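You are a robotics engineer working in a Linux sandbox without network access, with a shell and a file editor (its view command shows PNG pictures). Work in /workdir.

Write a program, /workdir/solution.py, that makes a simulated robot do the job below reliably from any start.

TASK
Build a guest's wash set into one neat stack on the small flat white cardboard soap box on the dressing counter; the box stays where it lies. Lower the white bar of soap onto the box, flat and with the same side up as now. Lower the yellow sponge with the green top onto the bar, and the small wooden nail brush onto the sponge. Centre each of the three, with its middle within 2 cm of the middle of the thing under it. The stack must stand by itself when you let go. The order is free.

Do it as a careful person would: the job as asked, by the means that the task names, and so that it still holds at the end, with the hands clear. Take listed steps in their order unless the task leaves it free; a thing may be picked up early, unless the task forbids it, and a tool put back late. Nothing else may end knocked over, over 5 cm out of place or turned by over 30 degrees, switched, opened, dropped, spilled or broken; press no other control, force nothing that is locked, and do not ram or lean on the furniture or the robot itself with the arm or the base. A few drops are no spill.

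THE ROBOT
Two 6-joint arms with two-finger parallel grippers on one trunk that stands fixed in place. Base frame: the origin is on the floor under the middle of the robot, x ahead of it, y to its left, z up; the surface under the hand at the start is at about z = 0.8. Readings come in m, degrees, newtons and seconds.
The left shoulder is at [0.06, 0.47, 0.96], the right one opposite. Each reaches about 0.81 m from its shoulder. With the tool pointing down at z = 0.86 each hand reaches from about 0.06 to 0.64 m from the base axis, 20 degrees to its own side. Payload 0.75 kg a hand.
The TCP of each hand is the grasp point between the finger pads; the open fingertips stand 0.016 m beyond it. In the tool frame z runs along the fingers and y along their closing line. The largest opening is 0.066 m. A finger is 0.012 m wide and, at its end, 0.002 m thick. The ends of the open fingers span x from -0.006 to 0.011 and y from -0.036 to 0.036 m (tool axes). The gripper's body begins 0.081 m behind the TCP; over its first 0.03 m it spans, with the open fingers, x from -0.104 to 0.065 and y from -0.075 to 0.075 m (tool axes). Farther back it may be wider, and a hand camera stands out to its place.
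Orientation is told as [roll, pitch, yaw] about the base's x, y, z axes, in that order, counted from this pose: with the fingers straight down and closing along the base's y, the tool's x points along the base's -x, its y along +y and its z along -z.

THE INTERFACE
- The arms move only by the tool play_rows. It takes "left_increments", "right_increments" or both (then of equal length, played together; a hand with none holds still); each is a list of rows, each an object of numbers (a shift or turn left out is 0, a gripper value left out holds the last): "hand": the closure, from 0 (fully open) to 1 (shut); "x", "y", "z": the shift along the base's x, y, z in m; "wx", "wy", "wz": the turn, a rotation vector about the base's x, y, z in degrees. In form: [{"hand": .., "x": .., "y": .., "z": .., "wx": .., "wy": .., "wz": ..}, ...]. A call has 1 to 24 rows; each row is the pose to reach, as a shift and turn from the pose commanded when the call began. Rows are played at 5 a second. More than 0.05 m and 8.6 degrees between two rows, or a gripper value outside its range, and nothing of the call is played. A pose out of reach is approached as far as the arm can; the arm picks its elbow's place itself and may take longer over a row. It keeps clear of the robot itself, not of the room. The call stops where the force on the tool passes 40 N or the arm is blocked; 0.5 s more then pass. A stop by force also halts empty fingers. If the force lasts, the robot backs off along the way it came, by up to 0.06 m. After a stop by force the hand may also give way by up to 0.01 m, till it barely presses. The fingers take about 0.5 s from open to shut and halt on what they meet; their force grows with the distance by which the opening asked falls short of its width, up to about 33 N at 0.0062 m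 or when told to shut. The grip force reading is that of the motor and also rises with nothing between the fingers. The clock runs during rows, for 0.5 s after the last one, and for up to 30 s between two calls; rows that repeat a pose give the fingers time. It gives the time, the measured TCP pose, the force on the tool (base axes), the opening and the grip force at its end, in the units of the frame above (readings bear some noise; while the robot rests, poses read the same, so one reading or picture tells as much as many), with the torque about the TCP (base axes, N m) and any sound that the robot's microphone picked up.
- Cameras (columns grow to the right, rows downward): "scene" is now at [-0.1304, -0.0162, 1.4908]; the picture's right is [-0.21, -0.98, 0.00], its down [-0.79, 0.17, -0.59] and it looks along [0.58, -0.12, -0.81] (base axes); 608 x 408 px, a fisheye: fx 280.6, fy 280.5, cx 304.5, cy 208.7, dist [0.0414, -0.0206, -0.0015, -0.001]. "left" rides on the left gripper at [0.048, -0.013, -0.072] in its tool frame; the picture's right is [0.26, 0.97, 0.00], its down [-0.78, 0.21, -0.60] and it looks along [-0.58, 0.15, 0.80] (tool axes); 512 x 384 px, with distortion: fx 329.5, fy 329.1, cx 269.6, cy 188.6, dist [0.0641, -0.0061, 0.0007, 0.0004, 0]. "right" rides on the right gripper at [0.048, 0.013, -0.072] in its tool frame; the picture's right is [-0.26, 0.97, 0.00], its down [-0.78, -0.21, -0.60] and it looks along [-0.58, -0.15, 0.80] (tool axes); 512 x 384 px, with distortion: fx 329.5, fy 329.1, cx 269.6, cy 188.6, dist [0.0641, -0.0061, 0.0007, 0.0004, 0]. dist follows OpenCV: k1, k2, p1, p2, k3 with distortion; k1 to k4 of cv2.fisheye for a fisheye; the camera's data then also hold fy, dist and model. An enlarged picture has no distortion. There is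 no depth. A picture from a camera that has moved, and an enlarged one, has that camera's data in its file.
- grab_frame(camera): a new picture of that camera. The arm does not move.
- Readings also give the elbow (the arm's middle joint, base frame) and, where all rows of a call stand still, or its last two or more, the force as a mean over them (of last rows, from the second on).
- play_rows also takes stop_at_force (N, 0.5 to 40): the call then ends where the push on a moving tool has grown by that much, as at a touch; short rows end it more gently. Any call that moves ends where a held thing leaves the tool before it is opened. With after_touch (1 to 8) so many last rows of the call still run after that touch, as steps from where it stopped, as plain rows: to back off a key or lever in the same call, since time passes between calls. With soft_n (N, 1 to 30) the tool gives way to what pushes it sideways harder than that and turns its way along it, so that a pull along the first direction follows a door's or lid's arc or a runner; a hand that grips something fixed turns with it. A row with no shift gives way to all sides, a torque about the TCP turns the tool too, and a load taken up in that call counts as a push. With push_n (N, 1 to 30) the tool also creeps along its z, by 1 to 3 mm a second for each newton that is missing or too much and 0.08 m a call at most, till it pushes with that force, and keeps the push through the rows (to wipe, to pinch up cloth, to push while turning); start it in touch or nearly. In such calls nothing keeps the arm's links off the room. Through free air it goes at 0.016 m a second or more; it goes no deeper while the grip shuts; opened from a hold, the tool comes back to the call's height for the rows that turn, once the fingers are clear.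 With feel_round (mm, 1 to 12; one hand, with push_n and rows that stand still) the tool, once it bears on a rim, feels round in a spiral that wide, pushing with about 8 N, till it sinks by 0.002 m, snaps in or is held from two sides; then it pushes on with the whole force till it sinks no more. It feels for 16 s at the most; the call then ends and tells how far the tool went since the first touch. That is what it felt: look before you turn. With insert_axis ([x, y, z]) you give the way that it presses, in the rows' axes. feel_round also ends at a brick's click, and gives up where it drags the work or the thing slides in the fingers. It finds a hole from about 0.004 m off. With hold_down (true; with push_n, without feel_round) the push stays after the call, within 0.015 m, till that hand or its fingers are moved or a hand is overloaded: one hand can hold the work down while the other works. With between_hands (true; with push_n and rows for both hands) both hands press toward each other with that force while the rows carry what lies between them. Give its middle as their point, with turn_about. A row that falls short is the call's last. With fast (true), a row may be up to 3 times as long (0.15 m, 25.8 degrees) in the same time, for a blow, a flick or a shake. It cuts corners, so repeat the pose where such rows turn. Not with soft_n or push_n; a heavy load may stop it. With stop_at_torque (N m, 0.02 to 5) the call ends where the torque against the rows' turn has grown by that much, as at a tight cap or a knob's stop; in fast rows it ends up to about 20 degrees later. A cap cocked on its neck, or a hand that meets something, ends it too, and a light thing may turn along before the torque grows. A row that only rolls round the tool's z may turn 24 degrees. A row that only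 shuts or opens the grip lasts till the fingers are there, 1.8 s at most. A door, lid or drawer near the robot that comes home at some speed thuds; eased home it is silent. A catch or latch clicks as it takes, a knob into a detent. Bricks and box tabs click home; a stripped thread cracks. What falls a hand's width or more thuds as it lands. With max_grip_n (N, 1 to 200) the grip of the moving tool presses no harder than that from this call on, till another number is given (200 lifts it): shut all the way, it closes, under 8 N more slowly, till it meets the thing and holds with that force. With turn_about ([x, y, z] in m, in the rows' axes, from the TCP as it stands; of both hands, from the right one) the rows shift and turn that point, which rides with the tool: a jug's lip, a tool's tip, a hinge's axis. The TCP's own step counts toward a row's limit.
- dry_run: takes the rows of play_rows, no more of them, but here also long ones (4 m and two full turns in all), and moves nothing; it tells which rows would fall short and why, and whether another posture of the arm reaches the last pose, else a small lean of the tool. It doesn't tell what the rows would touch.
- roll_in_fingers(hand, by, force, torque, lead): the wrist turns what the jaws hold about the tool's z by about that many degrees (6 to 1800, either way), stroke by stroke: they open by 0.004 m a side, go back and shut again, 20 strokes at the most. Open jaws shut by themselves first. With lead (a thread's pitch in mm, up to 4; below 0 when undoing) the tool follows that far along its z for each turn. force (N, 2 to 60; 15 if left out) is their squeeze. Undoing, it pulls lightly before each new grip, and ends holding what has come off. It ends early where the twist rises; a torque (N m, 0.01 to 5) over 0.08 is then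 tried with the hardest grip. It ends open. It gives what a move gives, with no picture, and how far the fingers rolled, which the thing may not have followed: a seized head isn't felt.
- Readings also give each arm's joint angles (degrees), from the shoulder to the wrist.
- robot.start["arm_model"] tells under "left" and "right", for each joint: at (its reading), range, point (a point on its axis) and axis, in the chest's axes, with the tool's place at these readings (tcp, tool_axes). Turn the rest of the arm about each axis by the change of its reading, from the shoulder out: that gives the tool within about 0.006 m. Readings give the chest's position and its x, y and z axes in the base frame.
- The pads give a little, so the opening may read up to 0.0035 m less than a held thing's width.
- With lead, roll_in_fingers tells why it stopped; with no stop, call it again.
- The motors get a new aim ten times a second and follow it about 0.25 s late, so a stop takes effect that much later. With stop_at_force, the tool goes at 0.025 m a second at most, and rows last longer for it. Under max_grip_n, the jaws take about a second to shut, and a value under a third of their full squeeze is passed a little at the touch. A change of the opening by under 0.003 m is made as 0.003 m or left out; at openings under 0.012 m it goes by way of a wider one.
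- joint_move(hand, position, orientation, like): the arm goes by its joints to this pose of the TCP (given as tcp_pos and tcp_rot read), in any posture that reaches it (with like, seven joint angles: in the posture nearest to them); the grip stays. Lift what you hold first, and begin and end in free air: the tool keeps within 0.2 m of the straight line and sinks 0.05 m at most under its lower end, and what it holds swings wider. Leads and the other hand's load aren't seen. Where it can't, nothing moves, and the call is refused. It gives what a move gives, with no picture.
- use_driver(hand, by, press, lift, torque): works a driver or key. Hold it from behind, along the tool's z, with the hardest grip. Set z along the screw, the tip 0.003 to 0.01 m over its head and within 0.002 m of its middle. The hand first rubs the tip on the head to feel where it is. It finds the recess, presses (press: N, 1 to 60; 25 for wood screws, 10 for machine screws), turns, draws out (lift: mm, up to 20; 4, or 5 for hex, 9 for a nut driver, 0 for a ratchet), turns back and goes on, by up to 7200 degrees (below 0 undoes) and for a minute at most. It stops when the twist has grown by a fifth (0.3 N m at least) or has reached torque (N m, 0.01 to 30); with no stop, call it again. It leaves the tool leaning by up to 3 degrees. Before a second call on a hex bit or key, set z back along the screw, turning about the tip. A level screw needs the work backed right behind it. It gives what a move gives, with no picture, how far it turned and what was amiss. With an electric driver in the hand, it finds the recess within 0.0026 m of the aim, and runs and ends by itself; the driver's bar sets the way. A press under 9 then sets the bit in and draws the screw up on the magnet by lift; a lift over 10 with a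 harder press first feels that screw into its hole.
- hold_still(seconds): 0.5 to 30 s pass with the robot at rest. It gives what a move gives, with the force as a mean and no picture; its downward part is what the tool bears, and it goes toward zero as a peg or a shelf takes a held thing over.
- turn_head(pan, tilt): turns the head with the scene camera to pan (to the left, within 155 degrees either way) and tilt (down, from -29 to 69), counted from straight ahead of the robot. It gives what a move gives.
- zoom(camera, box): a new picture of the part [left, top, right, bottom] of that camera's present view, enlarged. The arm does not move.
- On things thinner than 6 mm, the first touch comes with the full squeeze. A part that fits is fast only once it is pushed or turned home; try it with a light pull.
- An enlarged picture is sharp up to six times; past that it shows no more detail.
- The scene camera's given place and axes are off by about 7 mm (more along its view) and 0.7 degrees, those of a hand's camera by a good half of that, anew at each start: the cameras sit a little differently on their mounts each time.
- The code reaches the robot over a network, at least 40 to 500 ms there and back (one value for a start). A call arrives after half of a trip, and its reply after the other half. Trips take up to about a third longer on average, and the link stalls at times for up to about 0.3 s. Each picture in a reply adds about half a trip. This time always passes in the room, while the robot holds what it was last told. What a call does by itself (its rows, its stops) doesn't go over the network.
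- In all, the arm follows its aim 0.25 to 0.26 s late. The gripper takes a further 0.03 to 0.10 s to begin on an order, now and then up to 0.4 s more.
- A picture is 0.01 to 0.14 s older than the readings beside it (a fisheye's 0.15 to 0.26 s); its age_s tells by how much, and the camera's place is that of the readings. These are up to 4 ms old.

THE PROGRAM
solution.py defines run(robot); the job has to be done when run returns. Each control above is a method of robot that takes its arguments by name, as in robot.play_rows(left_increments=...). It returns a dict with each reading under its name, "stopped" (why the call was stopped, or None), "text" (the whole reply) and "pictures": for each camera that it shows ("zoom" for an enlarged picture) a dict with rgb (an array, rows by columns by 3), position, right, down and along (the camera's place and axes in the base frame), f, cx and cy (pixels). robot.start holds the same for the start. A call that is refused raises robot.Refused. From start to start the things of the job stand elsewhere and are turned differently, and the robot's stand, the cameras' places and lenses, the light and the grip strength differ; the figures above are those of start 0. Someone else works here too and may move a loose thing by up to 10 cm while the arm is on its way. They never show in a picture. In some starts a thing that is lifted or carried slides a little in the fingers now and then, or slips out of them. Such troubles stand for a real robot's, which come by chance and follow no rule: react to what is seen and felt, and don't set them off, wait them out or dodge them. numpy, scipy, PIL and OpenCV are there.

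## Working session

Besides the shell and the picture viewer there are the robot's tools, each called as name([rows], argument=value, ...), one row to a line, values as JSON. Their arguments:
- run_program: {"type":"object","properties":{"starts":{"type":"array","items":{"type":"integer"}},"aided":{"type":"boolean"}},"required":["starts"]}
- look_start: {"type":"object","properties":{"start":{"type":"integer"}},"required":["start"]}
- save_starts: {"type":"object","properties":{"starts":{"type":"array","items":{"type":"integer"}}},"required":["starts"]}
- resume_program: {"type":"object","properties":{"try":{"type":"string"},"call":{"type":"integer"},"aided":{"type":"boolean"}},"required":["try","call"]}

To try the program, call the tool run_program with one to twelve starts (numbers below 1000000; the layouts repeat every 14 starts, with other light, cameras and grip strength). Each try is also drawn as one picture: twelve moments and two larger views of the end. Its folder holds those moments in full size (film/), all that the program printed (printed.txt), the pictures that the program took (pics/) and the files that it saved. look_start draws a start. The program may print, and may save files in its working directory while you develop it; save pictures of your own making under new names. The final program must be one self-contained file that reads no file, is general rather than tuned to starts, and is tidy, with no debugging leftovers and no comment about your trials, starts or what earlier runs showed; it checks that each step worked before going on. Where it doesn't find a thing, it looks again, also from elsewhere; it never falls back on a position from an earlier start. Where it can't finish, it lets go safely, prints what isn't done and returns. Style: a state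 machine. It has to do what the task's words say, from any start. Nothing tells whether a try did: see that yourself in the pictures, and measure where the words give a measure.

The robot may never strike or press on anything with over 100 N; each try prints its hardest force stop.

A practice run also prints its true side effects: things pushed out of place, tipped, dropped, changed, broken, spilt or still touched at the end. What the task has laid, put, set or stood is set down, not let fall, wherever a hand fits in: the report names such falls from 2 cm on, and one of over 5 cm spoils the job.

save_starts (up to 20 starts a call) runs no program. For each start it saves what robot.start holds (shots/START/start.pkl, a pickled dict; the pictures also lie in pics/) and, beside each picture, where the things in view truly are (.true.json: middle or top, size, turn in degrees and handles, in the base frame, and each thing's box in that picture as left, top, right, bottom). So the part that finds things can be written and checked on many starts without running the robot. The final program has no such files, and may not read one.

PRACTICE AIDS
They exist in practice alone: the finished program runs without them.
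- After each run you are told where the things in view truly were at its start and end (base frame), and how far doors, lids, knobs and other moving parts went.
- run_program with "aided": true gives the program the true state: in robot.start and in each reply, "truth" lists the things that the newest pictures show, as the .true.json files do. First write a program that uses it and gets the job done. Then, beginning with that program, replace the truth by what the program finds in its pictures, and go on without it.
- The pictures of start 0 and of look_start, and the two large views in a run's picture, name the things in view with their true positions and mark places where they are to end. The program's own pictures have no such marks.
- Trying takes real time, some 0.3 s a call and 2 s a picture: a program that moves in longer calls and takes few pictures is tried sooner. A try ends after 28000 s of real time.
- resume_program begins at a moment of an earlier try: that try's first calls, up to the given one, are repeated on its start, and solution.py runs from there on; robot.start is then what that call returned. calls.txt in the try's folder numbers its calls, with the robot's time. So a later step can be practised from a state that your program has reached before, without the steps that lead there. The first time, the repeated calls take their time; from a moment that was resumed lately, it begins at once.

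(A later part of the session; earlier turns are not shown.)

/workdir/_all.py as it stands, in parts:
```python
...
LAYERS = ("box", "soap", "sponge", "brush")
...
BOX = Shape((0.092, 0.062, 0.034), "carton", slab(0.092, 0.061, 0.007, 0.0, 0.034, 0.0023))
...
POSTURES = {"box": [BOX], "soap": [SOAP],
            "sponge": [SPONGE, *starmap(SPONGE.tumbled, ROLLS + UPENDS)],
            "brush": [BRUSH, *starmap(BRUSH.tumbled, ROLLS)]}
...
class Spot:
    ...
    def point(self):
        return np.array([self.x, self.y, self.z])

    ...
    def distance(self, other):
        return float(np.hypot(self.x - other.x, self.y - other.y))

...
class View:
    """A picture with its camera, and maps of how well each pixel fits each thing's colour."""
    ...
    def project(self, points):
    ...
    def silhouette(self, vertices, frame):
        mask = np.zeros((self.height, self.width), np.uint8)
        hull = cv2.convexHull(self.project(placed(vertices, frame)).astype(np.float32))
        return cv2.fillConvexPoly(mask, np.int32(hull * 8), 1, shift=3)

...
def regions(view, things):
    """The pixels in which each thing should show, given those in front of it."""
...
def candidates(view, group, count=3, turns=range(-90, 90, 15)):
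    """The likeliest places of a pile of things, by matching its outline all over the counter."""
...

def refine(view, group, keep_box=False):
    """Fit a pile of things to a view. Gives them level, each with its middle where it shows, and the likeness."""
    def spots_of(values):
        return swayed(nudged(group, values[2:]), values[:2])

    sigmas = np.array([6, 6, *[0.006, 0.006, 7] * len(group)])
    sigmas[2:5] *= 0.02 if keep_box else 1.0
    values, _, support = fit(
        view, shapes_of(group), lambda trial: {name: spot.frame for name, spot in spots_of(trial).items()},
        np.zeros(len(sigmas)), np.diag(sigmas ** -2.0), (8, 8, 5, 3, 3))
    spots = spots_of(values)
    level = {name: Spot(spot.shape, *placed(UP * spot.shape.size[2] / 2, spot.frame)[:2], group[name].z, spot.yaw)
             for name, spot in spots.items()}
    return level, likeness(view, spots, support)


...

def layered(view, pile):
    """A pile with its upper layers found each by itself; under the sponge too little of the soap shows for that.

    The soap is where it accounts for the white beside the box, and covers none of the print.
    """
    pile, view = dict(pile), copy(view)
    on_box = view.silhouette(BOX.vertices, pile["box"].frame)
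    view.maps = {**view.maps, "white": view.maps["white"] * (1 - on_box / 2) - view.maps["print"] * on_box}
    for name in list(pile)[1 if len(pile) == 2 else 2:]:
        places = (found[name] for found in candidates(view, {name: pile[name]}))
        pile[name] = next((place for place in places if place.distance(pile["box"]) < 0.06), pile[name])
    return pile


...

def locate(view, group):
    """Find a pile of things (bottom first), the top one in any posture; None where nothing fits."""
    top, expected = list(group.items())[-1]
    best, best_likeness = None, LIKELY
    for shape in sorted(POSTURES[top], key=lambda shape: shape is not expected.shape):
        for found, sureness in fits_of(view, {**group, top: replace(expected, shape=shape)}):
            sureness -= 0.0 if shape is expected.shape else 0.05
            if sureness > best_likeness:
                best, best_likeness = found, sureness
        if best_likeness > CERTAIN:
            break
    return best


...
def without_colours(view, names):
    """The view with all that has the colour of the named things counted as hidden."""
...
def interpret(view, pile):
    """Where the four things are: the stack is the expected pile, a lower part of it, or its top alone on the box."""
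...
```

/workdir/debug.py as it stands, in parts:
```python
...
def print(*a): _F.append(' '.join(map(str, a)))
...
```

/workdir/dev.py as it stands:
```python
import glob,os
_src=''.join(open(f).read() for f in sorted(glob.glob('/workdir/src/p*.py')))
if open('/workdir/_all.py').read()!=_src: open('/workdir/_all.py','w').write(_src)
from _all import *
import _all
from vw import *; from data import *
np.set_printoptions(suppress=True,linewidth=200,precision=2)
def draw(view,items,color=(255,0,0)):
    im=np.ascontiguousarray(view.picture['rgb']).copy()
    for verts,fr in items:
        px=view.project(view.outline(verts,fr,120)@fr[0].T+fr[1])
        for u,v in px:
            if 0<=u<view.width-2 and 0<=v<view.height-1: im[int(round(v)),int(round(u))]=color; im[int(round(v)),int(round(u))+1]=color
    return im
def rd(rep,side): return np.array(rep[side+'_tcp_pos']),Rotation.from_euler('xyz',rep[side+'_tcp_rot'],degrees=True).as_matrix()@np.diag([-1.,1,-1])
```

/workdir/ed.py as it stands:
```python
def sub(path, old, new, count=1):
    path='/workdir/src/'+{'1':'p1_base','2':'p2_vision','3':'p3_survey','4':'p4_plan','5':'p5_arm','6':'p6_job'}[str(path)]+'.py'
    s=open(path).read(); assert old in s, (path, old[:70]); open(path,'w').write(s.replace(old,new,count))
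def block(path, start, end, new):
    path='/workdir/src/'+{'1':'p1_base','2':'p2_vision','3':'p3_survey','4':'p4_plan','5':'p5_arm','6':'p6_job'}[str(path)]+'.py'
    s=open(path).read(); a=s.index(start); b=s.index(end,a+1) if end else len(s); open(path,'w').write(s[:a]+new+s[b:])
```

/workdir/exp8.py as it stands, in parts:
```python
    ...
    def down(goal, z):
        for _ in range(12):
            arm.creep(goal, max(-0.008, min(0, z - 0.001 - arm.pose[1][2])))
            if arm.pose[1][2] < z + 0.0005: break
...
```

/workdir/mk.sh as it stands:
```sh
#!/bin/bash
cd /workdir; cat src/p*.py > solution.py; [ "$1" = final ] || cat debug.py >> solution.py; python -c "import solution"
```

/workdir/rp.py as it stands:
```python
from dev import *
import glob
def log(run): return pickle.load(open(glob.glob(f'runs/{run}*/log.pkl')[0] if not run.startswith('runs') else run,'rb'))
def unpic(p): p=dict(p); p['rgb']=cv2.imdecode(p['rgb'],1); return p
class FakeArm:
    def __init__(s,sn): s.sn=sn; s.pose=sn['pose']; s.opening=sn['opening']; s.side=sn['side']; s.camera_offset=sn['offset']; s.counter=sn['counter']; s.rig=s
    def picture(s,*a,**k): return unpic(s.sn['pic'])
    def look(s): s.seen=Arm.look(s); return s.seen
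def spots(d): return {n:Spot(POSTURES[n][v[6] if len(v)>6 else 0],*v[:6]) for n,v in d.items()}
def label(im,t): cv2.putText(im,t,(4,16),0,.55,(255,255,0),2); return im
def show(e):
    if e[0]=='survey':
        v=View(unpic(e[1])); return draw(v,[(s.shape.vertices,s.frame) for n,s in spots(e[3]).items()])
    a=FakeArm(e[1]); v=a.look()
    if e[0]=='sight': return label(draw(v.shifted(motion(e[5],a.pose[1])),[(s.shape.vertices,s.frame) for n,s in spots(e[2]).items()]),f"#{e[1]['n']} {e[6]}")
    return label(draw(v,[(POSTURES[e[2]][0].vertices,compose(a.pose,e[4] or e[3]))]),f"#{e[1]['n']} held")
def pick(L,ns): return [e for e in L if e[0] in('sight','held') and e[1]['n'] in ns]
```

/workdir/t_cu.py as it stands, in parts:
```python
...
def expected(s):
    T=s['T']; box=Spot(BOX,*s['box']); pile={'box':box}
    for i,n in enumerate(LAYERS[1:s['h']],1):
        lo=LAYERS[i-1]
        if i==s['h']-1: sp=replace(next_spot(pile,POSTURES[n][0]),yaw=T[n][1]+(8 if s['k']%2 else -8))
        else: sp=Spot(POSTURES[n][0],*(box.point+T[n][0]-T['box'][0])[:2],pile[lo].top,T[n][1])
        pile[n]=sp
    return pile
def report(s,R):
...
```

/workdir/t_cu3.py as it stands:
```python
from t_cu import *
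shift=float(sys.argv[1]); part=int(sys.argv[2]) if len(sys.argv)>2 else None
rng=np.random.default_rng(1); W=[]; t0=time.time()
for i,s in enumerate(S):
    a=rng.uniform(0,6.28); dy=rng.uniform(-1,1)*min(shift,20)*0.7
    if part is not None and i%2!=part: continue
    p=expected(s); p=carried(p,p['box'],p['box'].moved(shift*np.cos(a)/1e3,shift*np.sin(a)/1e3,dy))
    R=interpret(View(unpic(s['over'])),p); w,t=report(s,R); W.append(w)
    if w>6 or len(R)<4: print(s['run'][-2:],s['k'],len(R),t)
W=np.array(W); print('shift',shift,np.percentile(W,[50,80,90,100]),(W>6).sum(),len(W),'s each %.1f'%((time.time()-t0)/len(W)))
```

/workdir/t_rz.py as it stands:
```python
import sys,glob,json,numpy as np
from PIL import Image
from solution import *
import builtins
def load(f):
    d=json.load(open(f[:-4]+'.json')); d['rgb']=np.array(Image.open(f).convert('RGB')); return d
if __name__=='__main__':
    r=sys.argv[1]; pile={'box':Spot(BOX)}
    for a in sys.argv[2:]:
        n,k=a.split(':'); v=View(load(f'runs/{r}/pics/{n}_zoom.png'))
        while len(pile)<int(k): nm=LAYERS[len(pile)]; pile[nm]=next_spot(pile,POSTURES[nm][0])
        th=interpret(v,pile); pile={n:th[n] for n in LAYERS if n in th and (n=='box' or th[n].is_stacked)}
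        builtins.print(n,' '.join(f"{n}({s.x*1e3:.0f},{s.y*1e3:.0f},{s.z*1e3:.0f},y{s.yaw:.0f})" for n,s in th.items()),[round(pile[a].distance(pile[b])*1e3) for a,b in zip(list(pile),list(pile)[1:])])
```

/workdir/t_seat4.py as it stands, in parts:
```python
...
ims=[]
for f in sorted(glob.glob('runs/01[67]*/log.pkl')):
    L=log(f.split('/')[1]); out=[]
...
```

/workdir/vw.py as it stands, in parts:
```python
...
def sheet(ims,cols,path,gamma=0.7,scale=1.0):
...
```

```bash
cd /workdir && cat > t_reg2.py <<'E'
from rp import *
import sys
def score(R,T):
    if len(R)<4: return 99-len(R)
    ref=np.median([R[n].point[:2]-T[n][0][:2] for n in R],axis=0)
    return max(max(np.linalg.norm(R[n].point[:2]-T[n][0][:2]-ref)*1e3, 50*(abs(R[n].z+R[n].shape.size[2]/2-T[n][0][2])>0.012)) for n in R)
part=int(sys.argv[1]); rows=[]; i=0
for f in sorted(sum([glob.glob(f'runs/{p}*/log.pkl') for p in sys.argv[2:]],[])):
    try: L=pickle.load(open(f,'rb'))
    except Exception: continue
    last=None
    for k,e in enumerate(L):
        if e[0]!='survey' or len(e)<5 or len(e[4])<4 or e[1].get('model')=='radial': continue
        key=np.concatenate([e[4][n][0] for n in LAYERS])
        if last is not None and np.abs(key-last).max()<0.002: continue
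        last=key; i+=1
        if i%2!=part: continue
        R=interpret(View(unpic(e[1])),spots(e[2])); a,b=score(spots(e[3]),e[4]),score(R,e[4]); rows.append((a,b))
        if max(a,b)>7: print(f[5:-8],k,'old %.0f new %.0f'%(a,b),flush=True)
rows=np.array(rows); print(len(rows),'old',np.percentile(rows[:,0],[50,90]),(rows[:,0]>7).sum(),'new',np.percentile(rows[:,1],[50,90]),(rows[:,1]>7).sum())
E
(timeout 570 python t_reg2.py 0 016 017 02 > /tmp/o.txt 2>&1 & timeout 570 python t_reg2.py 1 016 017 02 > /tmp/c.txt 2>&1; wait); sort /tmp/o.txt /tmp/c.txt
```

```text
016_start29 375 old 99 new 96
016_start30 421 old 2 new 96
016_start31 519 old 28 new 3
017_start33 169 old 50 new 6
017_start33 79 old 6 new 7
020_start28 476 old 96 new 96
020_start28 563 old 96 new 96
020_start33 158 old 96 new 96
020_start33 394 old 96 new 96
020_start33 85 old 6 new 7
020_start37 270 old 50 new 2
020_start39 60 old 96 new 96
021_start25 163 old 99 new 1
021_start26 131 old 99 new 3
021_start26 256 old 99 new 3
021_start35 208 old 99 new 4
023_start37 329 old 63 new 1
024_start41 356 old 39 new 26
024_start41 497 old 40 new 96
024_start41 562 old 50 new 3
024_start41 972 old 4 new 8
024_start43 349 old 9 new 5
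024_start45 592 old 96 new 96
025_start48 314 old 6 new 8
028_start67 262 old 8 new 9
028_start67 351 old 8 new 8
028_start67 435 old 7 new 7
028_start67 502 old 7 new 7
029_start67 1014 old 8 new 8
029_start67 1354 old 7 new 7
029_start67 336 old 8 new 7
029_start67 508 old 8 new 7
029_start67 676 old 8 new 7
029_start67 844 old 8 new 7
180 old [3.53 5.8 ] 11 new [3.4  5.65] 10
```

```bash
cd /workdir && cat > t_s1.py <<'E'
from rp import *
import sys,_all
ims=[]
for a in sys.argv[1:]:
    r,k=a.split(':'); e=log(r)[int(k)]; v=View(unpic(e[1])); print('==',a,{n:(t[0]*1e3).round().tolist()+[round(t[1]),t[2]] for n,t in e[4].items()})
    l0=_all.fits_of
    def l1(view,group):
        r=l0(view,group); print('  ',list(group),POSTURES[list(group)[-1]].index(list(group.values())[-1].shape),[(round(float(l),2),round(list(f.values())[-1].x*1e3),round(list(f.values())[-1].y*1e3)) for f,l in r]); return r
    _all.fits_of=l1; R=_all.interpret(v,spots(e[2])); _all.fits_of=l0
    print({n:(round(s.x*1e3),round(s.y*1e3),round(s.z*1e3),round(s.yaw)) for n,s in R.items()})
    c=v.project(e[4]['box'][0]).astype(int); im=draw(v,[(s.shape.vertices,s.frame) for s in R.values()])
    ims.append(label(cv2.resize(im[max(c[1]-130,0):c[1]+110,max(c[0]-150,0):c[0]+150],None,fx=2,fy=2),a))
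sheet(ims,2,'v/a.png',gamma=0.8,scale=1)
E
python t_s1.py 016_start30:421 024_start41:497 | cut -c1-200
```

```text
== 016_start30:421 {'soap': [485.0, 136.0, 849.0, 105, 0], 'box': [486.0, 136.0, 817.0, 104, 0], 'sponge': [479.0, 140.0, 879.0, -76, '+3'], 'brush': [477.0, 142.0, 912.0, 106, 9]}
   ['box', 'soap', 'sponge', 'brush'] 0 [(0.75, 490, 131), (0.71, 490, 131), (0.63, 491, 131), (0.67, 489, 131), (0.52, 491, 131)]
   ['box', 'soap', 'sponge', 'brush'] 1 [(0.56, 502, 134), (0.52, 501, 134), (0.52, 502, 134), (0.52, 502, 134), (0.51, 505, 135)]
   ['box', 'soap', 'sponge', 'brush'] 2 [(0.72, 488, 130), (0.68, 488, 130), (0.57, 488, 130), (0.67, 486, 130), (0.46, 489, 131)]
   ['box', 'soap', 'sponge', 'brush'] 3 [(0.78, 503, 135), (0.75, 503, 135), (0.62, 503, 134), (0.73, 501, 134), (0.64, 503, 135)]
   ['box', 'soap', 'sponge'] 0 [(0.52, 470, 125), (0.48, 470, 125), (0.48, 470, 125), (0.46, 491, 129), (0.3, 470, 124)]
   ['box', 'soap', 'sponge'] 1 [(0.43, 470, 125), (0.39, 470, 125), (0.39, 470, 125), (0.33, 491, 129), (0.24, 470, 124)]
   ['box', 'soap', 'sponge'] 2 [(0.5, 461, 121), (0.46, 461, 121), (0.46, 461, 121), (0.33, 513, 100), (0.28, 499, 150)]
   ['box', 'soap', 'sponge'] 3 [(0.56, 461, 121), (0.52, 461, 121), (0.52, 461, 121), (0.34, 513, 100), (0.33, 499, 150)]
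   ['box', 'soap', 'sponge'] 4 [(0.6, 472, 139), (0.55, 472, 139), (0.46, 450, 111), (0.29, 472, 138)]
   ['box', 'soap', 'sponge'] 5 [(0.5, 472, 139), (0.45, 472, 139), (0.38, 450, 111), (0.25, 472, 138)]
   ['box', 'soap'] 0 [(0.69, 499, 126), (0.64, 499, 126), (0.37, 489, 123), (-0.12, 451, 109)]
   ['sponge'] 0 []
   ['sponge'] 1 []
   ['sponge'] 2 []
   ['sponge'] 3 []
   ['sponge'] 4 []
   ['sponge'] 5 []
   ['brush'] 0 [(0.69, 589, 161), (0.5, 602, 125)]
   ['brush'] 1 [(0.41, 604, 165), (0.31, 618, 129)]
   ['brush'] 2 [(0.64, 602, 163), (0.48, 616, 126)]
   ['brush'] 3 [(0.47, 587, 162), (0.33, 601, 126)]
   ['box'] 0 [(0.68, 500, 122), (0.62, 522, 109)]
   ['soap'] 0 []
   ['sponge'] 0 [(0.46, 542, 137)]
   ['sponge'] 1 [(0.22, 542, 137)]
   ['sponge'] 2 [(0.42, 520, 135)]
   ['sponge'] 3 [(0.29, 520, 135)]
   ['sponge'] 4 []
   ['sponge'] 5 []
   ['brush'] 0 [(0.7, 587, 160), (0.5, 602, 125)]
   ['brush'] 1 [(0.42, 603, 165), (0.32, 618, 129)]
   ['brush'] 2 [(0.66, 601, 163), (0.49, 616, 126)]
   ['brush'] 3 [(0.53, 586, 162), (0.35, 601, 126)]
   ['box', 'brush'] 0 [(0.55, 498, 130), (0.5, 498, 130), (0.56, 490, 127), (0.69, 553, 150), (0.51, 558, 139)]
   ['box', 'brush'] 1 [(0.37, 498, 130), (0.33, 498, 130), (0.35, 568, 155), (0.75, 503, 132), (0.26, 569, 155)]
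   ['box', 'brush'] 2 [(0.64, 552, 151), (0.6, 552, 151), (0.58, 488, 127), (0.49, 552, 151)]
   ['box', 'brush'] 3 [(0.43, 498, 130), (0.39, 498, 130), (0.6, 566, 153), (0.76, 503, 129), (0.42, 566, 153)]
   ['soap'] 0 []
   ['sponge'] 0 []
   ['sponge'] 1 []
   ['sponge'] 2 []
   ['sponge'] 3 []
   ['sponge'] 4 []
   ['sponge'] 5 []
{'box': (503, 126, 800, 106), 'soap': (499, 126, 834, 105), 'brush': (589, 161, 800, -86)}
== 024_start41:497 {'soap': [495.0, 157.0, 849.0, 96, 0], 'box': [478.0, 134.0, 817.0, 95, 0], 'sponge': [485.0, 177.0, 879.0, -80, '+5'], 'brush': [361.0, 41.0, 817.0, 57, 180]}
   ['box', 'soap', 'sponge'] 0 [(0.79, 490, 189), (0.75, 490, 189), (0.7, 488, 188), (0.82, 488, 188), (0.83, 491, 189)]
   ['box', 'soap', 'sponge'] 1 [(0.44, 490, 189), (0.4, 490, 189), (0.42, 488, 188), (0.48, 488, 188), (0.44, 491, 189)]
   ['box', 'soap', 'sponge'] 2 [(0.6, 470, 184), (0.56, 470, 184), (0.55, 470, 184), (0.45, 471, 184), (0.59, 470, 184)]
   ['box', 'soap', 'sponge'] 3 [(0.45, 470, 184), (0.41, 470, 184), (0.43, 470, 184), (0.58, 471, 184), (0.44, 470, 184)]
   ['box', 'soap', 'sponge'] 4 [(0.25, 454, 189), (0.21, 454, 189), (0.35, 456, 169), (0.23, 453, 189), (0.16, 485, 167)]
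   ['box', 'soap', 'sponge'] 5 [(0.39, 454, 189), (0.35, 454, 189), (0.49, 456, 169), (0.37, 453, 189), (0.28, 485, 167)]
   ['box', 'soap'] 0 [(0.04, 505, 190), (0.0, 505, 190), (0.54, 515, 152), (0.26, 490, 126), (0.21, 490, 160)]
   ['box'] 0 [(0.93, 484, 146), (0.4, 503, 112), (0.37, 440, 154)]
   ['soap'] 0 []
   ['sponge'] 0 [(0.68, 560, 211), (0.63, 540, 225), (0.38, 565, 174)]
   ['sponge'] 1 [(0.31, 560, 211), (0.33, 540, 225), (0.12, 565, 174)]
   ['sponge'] 2 [(0.6, 537, 203), (0.36, 578, 210), (0.35, 547, 167)]
   ['sponge'] 3 [(0.38, 537, 203), (0.08, 578, 210), (0.14, 547, 167)]
   ['sponge'] 4 [(0.25, 523, 216), (0.13, 554, 189), (0.32, 511, 179)]
   ['sponge'] 5 [(0.48, 523, 216), (0.43, 554, 189), (0.58, 511, 179)]
   ['brush'] 0 [(0.63, 353, 51), (0.38, 648, -282)]
   ['brush'] 1 [(0.83, 363, 52), (0.38, 661, -281)]
   ['brush'] 2 [(0.46, 348, 56), (0.42, 644, -279)]
   ['brush'] 3 [(0.66, 360, 48), (0.4, 657, -271)]
   ['box', 'sponge'] 0 [(0.65, 520, 198), (0.61, 520, 198), (0.79, 516, 198), (0.63, 516, 198), (0.67, 516, 198)]
   ['box', 'sponge'] 1 [(0.31, 520, 198), (0.27, 520, 198), (0.39, 516, 198), (0.3, 516, 198), (0.3, 516, 198)]
   ['box', 'sponge'] 2 [(0.64, 499, 192), (0.6, 499, 192), (0.64, 499, 192), (0.53, 500, 192), (0.54, 499, 192)]
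   ['box', 'sponge'] 3 [(0.51, 499, 192), (0.47, 499, 192), (0.5, 499, 192), (0.67, 500, 192), (0.44, 499, 192)]
   ['box', 'sponge'] 4 [(0.22, 492, 204), (0.18, 492, 204), (0.22, 492, 204), (0.3, 490, 177), (0.18, 492, 204)]
   ['box', 'sponge'] 5 [(0.4, 492, 204), (0.36, 492, 204), (0.41, 492, 204), (0.49, 490, 177), (0.33, 492, 204)]
{'box': (484, 146, 800, -84), 'sponge': (560, 211, 800, -86), 'brush': (363, 52, 800, 56)}
```

View /workdir/v/a.png

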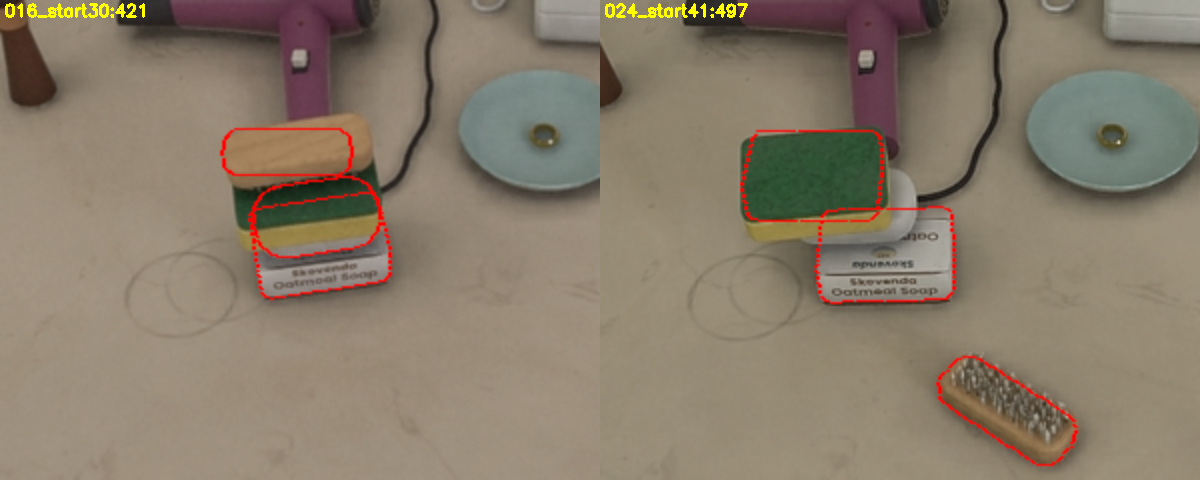

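```bash
cd /workdir && cat > t_g.py <<'E'
from t_cu import *
def lay(view,pile,names):
    pile, view = dict(pile), copy(view)
    on_box = view.silhouette(BOX.vertices, pile["box"].frame)
    view.maps = {**view.maps, "white": view.maps["white"] * (1 - on_box / 2) - view.maps["print"] * on_box}
    for name in names[::-1]:
        places = (found[name] for found in candidates(view, {name: pile[name]}))
        pile[name] = next((place for place in places if place.distance(pile["box"]) < 0.06), pile[name])
        cover=regions(view,{name:pile[name]})[name]
        view.maps={k:np.where(cover,0.3,m).astype(np.float32) for k,m in view.maps.items()}
    return pile
def items():
    for s in S:
        if s['h']>2:
            yield s,s['over'],expected(s)
            p=expected(s); lo=list(p)[-2]; T=s['T']
            if np.linalg.norm((T[lo][0]-T[list(p)[-3]][0])[:2])>0.011:
                q={n:replace(x,x=p[list(p)[-3]].x,y=p[list(p)[-3]].y) if n in list(p)[-2:] else x for n,x in p.items()}
                yield dict(s,run=s['run']+'c'),s['over'],q
    for f in sorted(glob.glob('runs/01[67]*/log.pkl')+glob.glob('runs/02*/log.pkl')):
        try: L=pickle.load(open(f,'rb'))
        except Exception: continue
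        last=None
        for k,e in enumerate(L):
            if e[0]!='survey' or len(e)<5 or len(e[4])<4 or e[1].get('model')=='radial': continue
            T=e[4]; h=1
            while h<4 and T[LAYERS[h]][0][2]>T[LAYERS[h-1]][0][2]+0.025 and np.linalg.norm((T[LAYERS[h]][0]-T[LAYERS[h-1]][0])[:2])<0.045: h+=1
            key=np.concatenate([T[n][0] for n in LAYERS])
            if h<3 or len(e[2])!=h or (last is not None and np.abs(key-last).max()<0.002): continue
            last=key; yield dict(run=f[5:16],k=k,h=h,T=T),e[1],spots(e[2])
rows=[]
for i,(s,pic,p) in enumerate(items()):
    if i%2!=int(sys.argv[1]): continue
    v=without_colours(View(unpic(pic)),{'sponge','brush'}-set(p)); out={}; up=list(p)[1:]
    for c in (0,1,2):
        g=lay(v,p,up[len(up)-c:])
        for kb in (True,False):
            f,lk=refine(v,g,kb); out[c,kb]=(lk,report(s,f)[0])
    rows.append((s['run'],s['k'],s['h'],out))
pickle.dump(rows,open(f'/tmp/g{sys.argv[1]}.pkl','wb'))
E
(python t_g.py 0 & python t_g.py 1; wait); cat > t_g2.py <<'E'
import pickle,numpy as np
R=sum([pickle.load(open(f'/tmp/g{i}.pkl','rb')) for i in (0,1)],[])
def pick(o,use,pen,bonus): 
    k=max([k for k in o if k[0] in use],key=lambda k:o[k][0]+bonus*k[1]-pen*(k[0]==2)); return o[k]
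for h in (3,4):
  print('h',h,sum(r[2]==h for r in R))
  for use,pen in (((0,),0),((1,),0),((2,),0),((0,1),0),((1,2),0),((1,2),.02),((1,2),.04),((0,1,2),.02)):
    a=np.array([pick(r[3],use,pen,.04) for r in R if r[2]==h]); print('  ',use,pen,np.percentile(a[:,1],[50,90,97,100]).round(1),(a[:,1]>6).sum(),'lk',np.percentile(a[:,0],[0,5,50]).round(2))
for r in R:
    if pick(r[3],(1,2),.02,.04)[1]>6 or pick(r[3],(1,),.02,.04)[1]>6: print(r[:3],' '.join(f"{k[0]}{'s' if k[1] else 'l'}:{a:.2f}/{b:.0f}" for k,(a,b) in r[3].items()))
E
python t_g2.py
```

```text
h 3 118
   (0,) 0 [ 2.2  5.5 19.9 34.1] 11 lk [0.44 0.61 0.92]
   (1,) 0 [ 2.2  5.1 13.9 34.1] 10 lk [0.54 0.86 0.92]
   (2,) 0 [ 6.1 20.8 34.4 81.1] 61 lk [0.54 0.85 0.91]
   (0, 1) 0 [ 2.2  5.1 13.9 34.1] 10 lk [0.54 0.86 0.92]
   (1, 2) 0 [ 2.3  7.7 21.8 36.7] 15 lk [0.54 0.87 0.92]
   (1, 2) 0.02 [ 2.2  5.1 13.  28.6] 10 lk [0.54 0.87 0.92]
   (1, 2) 0.04 [ 2.2  5.1 13.  28.6] 10 lk [0.54 0.87 0.92]
   (0, 1, 2) 0.02 [ 2.2  5.1 13.  28.6] 10 lk [0.54 0.87 0.92]
h 4 39
   (0,) 0 [ 3.1  5.9 15.6 30.6] 4 lk [0.72 0.83 0.92]
   (1,) 0 [ 3.3  6.   6.7 30.2] 3 lk [0.73 0.86 0.92]
   (2,) 0 [3.5 6.3 6.8 7.1] 6 lk [0.83 0.86 0.92]
   (0, 1) 0 [ 3.1  5.8  6.7 30.2] 3 lk [0.73 0.86 0.92]
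   (1, 2) 0 [3.3 6.  6.4 7.1] 4 lk [0.83 0.86 0.92]
   (1, 2) 0.02 [3.3 5.8 6.4 6.8] 2 lk [0.83 0.86 0.92]
   (1, 2) 0.04 [3.3 5.8 6.4 6.8] 2 lk [0.83 0.86 0.92]
   (0, 1, 2) 0.02 [3.1 5.3 6.4 6.7] 2 lk [0.83 0.86 0.92]
('030_start57c', 13, 3) 0s:0.92/13 0l:0.92/13 1s:0.92/13 1l:0.92/13 2s:0.89/19 2l:0.89/19
('024_start41', 402, 3) 0s:0.75/29 0l:0.75/29 1s:0.75/29 1l:0.75/29 2s:0.62/81 2l:0.70/81
('030_start59c', 13, 3) 0s:0.93/13 0l:0.93/13 1s:0.93/13 1l:0.93/13 2s:0.82/24 2l:0.87/24
('030_start59c', 14, 3) 0s:0.61/15 0l:0.61/15 1s:0.92/13 1l:0.92/13 2s:0.92/3 2l:0.92/3
('030_start59c', 15, 3) 0s:0.61/15 0l:0.61/15 1s:0.92/13 1l:0.92/13 2s:0.92/3 2l:0.93/3
('030_start61c', 11, 3) 0s:0.93/14 0l:0.93/14 1s:0.93/14 1l:0.93/14 2s:0.93/14 2l:0.93/14
('030_start63c', 12, 3) 0s:0.81/34 0l:0.84/34 1s:0.82/34 1l:0.84/34 2s:0.87/13 2l:0.88/13
('030_start66c', 9, 3) 0s:0.87/11 0l:0.89/11 1s:0.87/11 1l:0.88/11 2s:0.87/11 2l:0.88/11
('030_start66c', 10, 3) 0s:0.44/18 0l:0.43/19 1s:0.87/12 1l:0.88/12 2s:0.87/12 2l:0.88/12
('016_start31', 519, 4) 0s:0.72/31 0l:0.72/31 1s:0.73/30 1l:0.73/30 2s:0.93/4 2l:0.93/4
('024_start41', 497, 3) 0s:0.75/29 0l:0.75/29 1s:0.75/29 1l:0.75/29 2s:0.66/77 2l:0.70/77
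('024_start41', 972, 4) 0s:0.88/7 0l:0.88/7 1s:0.87/7 1l:0.88/7 2s:0.88/7 2l:0.88/7
('024_start41', 1281, 4) 0s:0.87/6 0l:0.87/6 1s:0.88/6 1l:0.88/7 2s:0.88/7 2l:0.88/7
```

```bash
cd /workdir && python - <<'E'
from ed import *
block(3,'def layered(view, pile):','def locate(','''def layered(view, pile, count):
    """A pile with so many of the layers on its base found each by itself, from the top down.

    The soap is where it accounts for the white beside the box, and covers none of the print.
    """
    pile, view, base = dict(pile), copy(view), next(iter(pile.values()))
    on_base = view.silhouette(base.shape.vertices, base.frame)
    view.maps = {**view.maps, "white": view.maps["white"] * (1 - on_base / 2) - view.maps["print"] * on_base}
    for name in list(pile)[:0:-1][:count]:
        places = (found[name] for found in candidates(view, {name: pile[name]}))
        pile[name] = next((place for place in places if place.distance(base) < 0.06), pile[name])
        covered = regions(view, {name: pile[name]})[name]
        view.maps = {colour: np.where(covered, 0.3, share) for colour, share in view.maps.items()}
    return pile


def fits_of(view, group):
    """Fits of a thing or a pile, each with its likeness; the less of a pile has to have moved, the likelier."""
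    trials = [(guess, 1, False) for guess in candidates(view, next(candidates(view, group, 1), group))]
    trials += product([group], range(1, min(len(group), 3)), (True, False))
    for guess, count, keep_base in trials:
        found, sureness = refine(view, layered(view, guess, count), keep_base)
        yield found, sureness + 0.04 * keep_base - 0.03 * (count - 1)


''')
sub(3,'def refine(view, group, keep_box=False):','def refine(view, group, keep_base):')
sub(3,'0.02 if keep_box else','0.02 if keep_base else')
E
python -c "import dev"; (timeout 570 python t_reg2.py 0 016 017 020 021 022 023 024 > /tmp/o.txt 2>&1 & timeout 570 python t_reg2.py 1 016 017 020 021 022 023 024 > /tmp/c.txt 2>&1; wait); sort /tmp/o.txt /tmp/c.txt
```

```text
016_start29 375 old 99 new 96
016_start31 519 old 28 new 3
017_start33 169 old 50 new 6
017_start33 79 old 6 new 7
020_start28 476 old 96 new 96
020_start28 563 old 96 new 96
020_start33 158 old 96 new 96
020_start33 394 old 96 new 96
020_start33 85 old 6 new 7
020_start37 270 old 50 new 2
020_start39 60 old 96 new 96
021_start25 163 old 99 new 1
021_start26 131 old 99 new 3
021_start26 256 old 99 new 3
021_start35 208 old 99 new 4
023_start37 329 old 63 new 1
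024_start41 356 old 39 new 3
024_start41 497 old 40 new 96
024_start41 562 old 50 new 3
024_start43 349 old 9 new 5
024_start45 592 old 96 new 96
90 old [3.42 9.98] 9 new [3.18 6.02] 6
91 old [3.57 8.92] 10 new [3.18 5.06] 4
```

```bash
cd /workdir && ./mk.sh final && (timeout 560 python t_reg2.py 0 025 028 > /tmp/o.txt 2>&1 &  (python t_rz.py 027_start74 010:1 085:2 164:3 183:3; python t_cu3.py 0) > /tmp/c.txt 2>&1; wait); cat /tmp/o.txt /tmp/c.txt
```

```text
025_start48 314 old 6 new 8
028_start67 262 old 8 new 9
028_start67 435 old 7 new 7
39 old [3.03 5.45] 1 new [2.76 5.43] 3
010 box(520,131,800,y-30) soap(530,31,800,y1) sponge(475,257,800,y1) brush(426,-96,800,y1) []
085 box(520,131,800,y-30) soap(524,109,834,y-14) sponge(475,257,800,y2) brush(426,-96,800,y1) [22]
164 box(520,131,800,y-30) soap(524,109,834,y-13) sponge(472,259,800,y3) brush(426,-96,800,y1) [22]
183 box(520,131,800,y-30) soap(523,109,834,y-13) sponge(472,259,800,y4) brush(426,-96,800,y1) [22]
56 8 4 true(4,-6) est(-3,-7) dy-1
56 10 4 true(4,-6) est(-4,-6) dy-2
shift 0.0 [1.71 2.82 3.63 8.37] 2 82 s each 2.2
```

```bash
cd /workdir && ./mk.sh && cp -r src src_v23 && cat ev.py | head -30
```

```text
import sys,glob,re
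for r in sys.argv[1:]:
  for f in sorted(glob.glob(f'runs/{r}*/log.txt')):
    print('==',f[5:-8]); last=''
    for l in open(f):
        l=re.sub(r'\s+',' ',l.rstrip()).replace('[ ','[').replace('. ',' ').replace('.]',']').replace('np.float64','')
        if l.startswith(' MOVE'): print(' M',re.sub(r' \(.*\) ',' ',l[6:]).replace(',800,',','),end=';')
        elif l.startswith(' ASKEW'): n=l.split()[1]; print('\n',l.split('|')[0],re.search(n+r'\(.*?\)',l)[0])
        elif l.startswith(' GLIMPSE'): print(' G',l[9:].split('}')[0],end=';')
        elif l.startswith(' shoved'): print(' ->',' '.join(re.findall(r'(?:soap|sponge|brush|box)\(.*?\)',l)),end=';')
        elif l.startswith('!!'): print('\n',l)
        elif not l.startswith(' ') and 'injected' not in l: print('\n *',l[:70],end=';')
    print()
```

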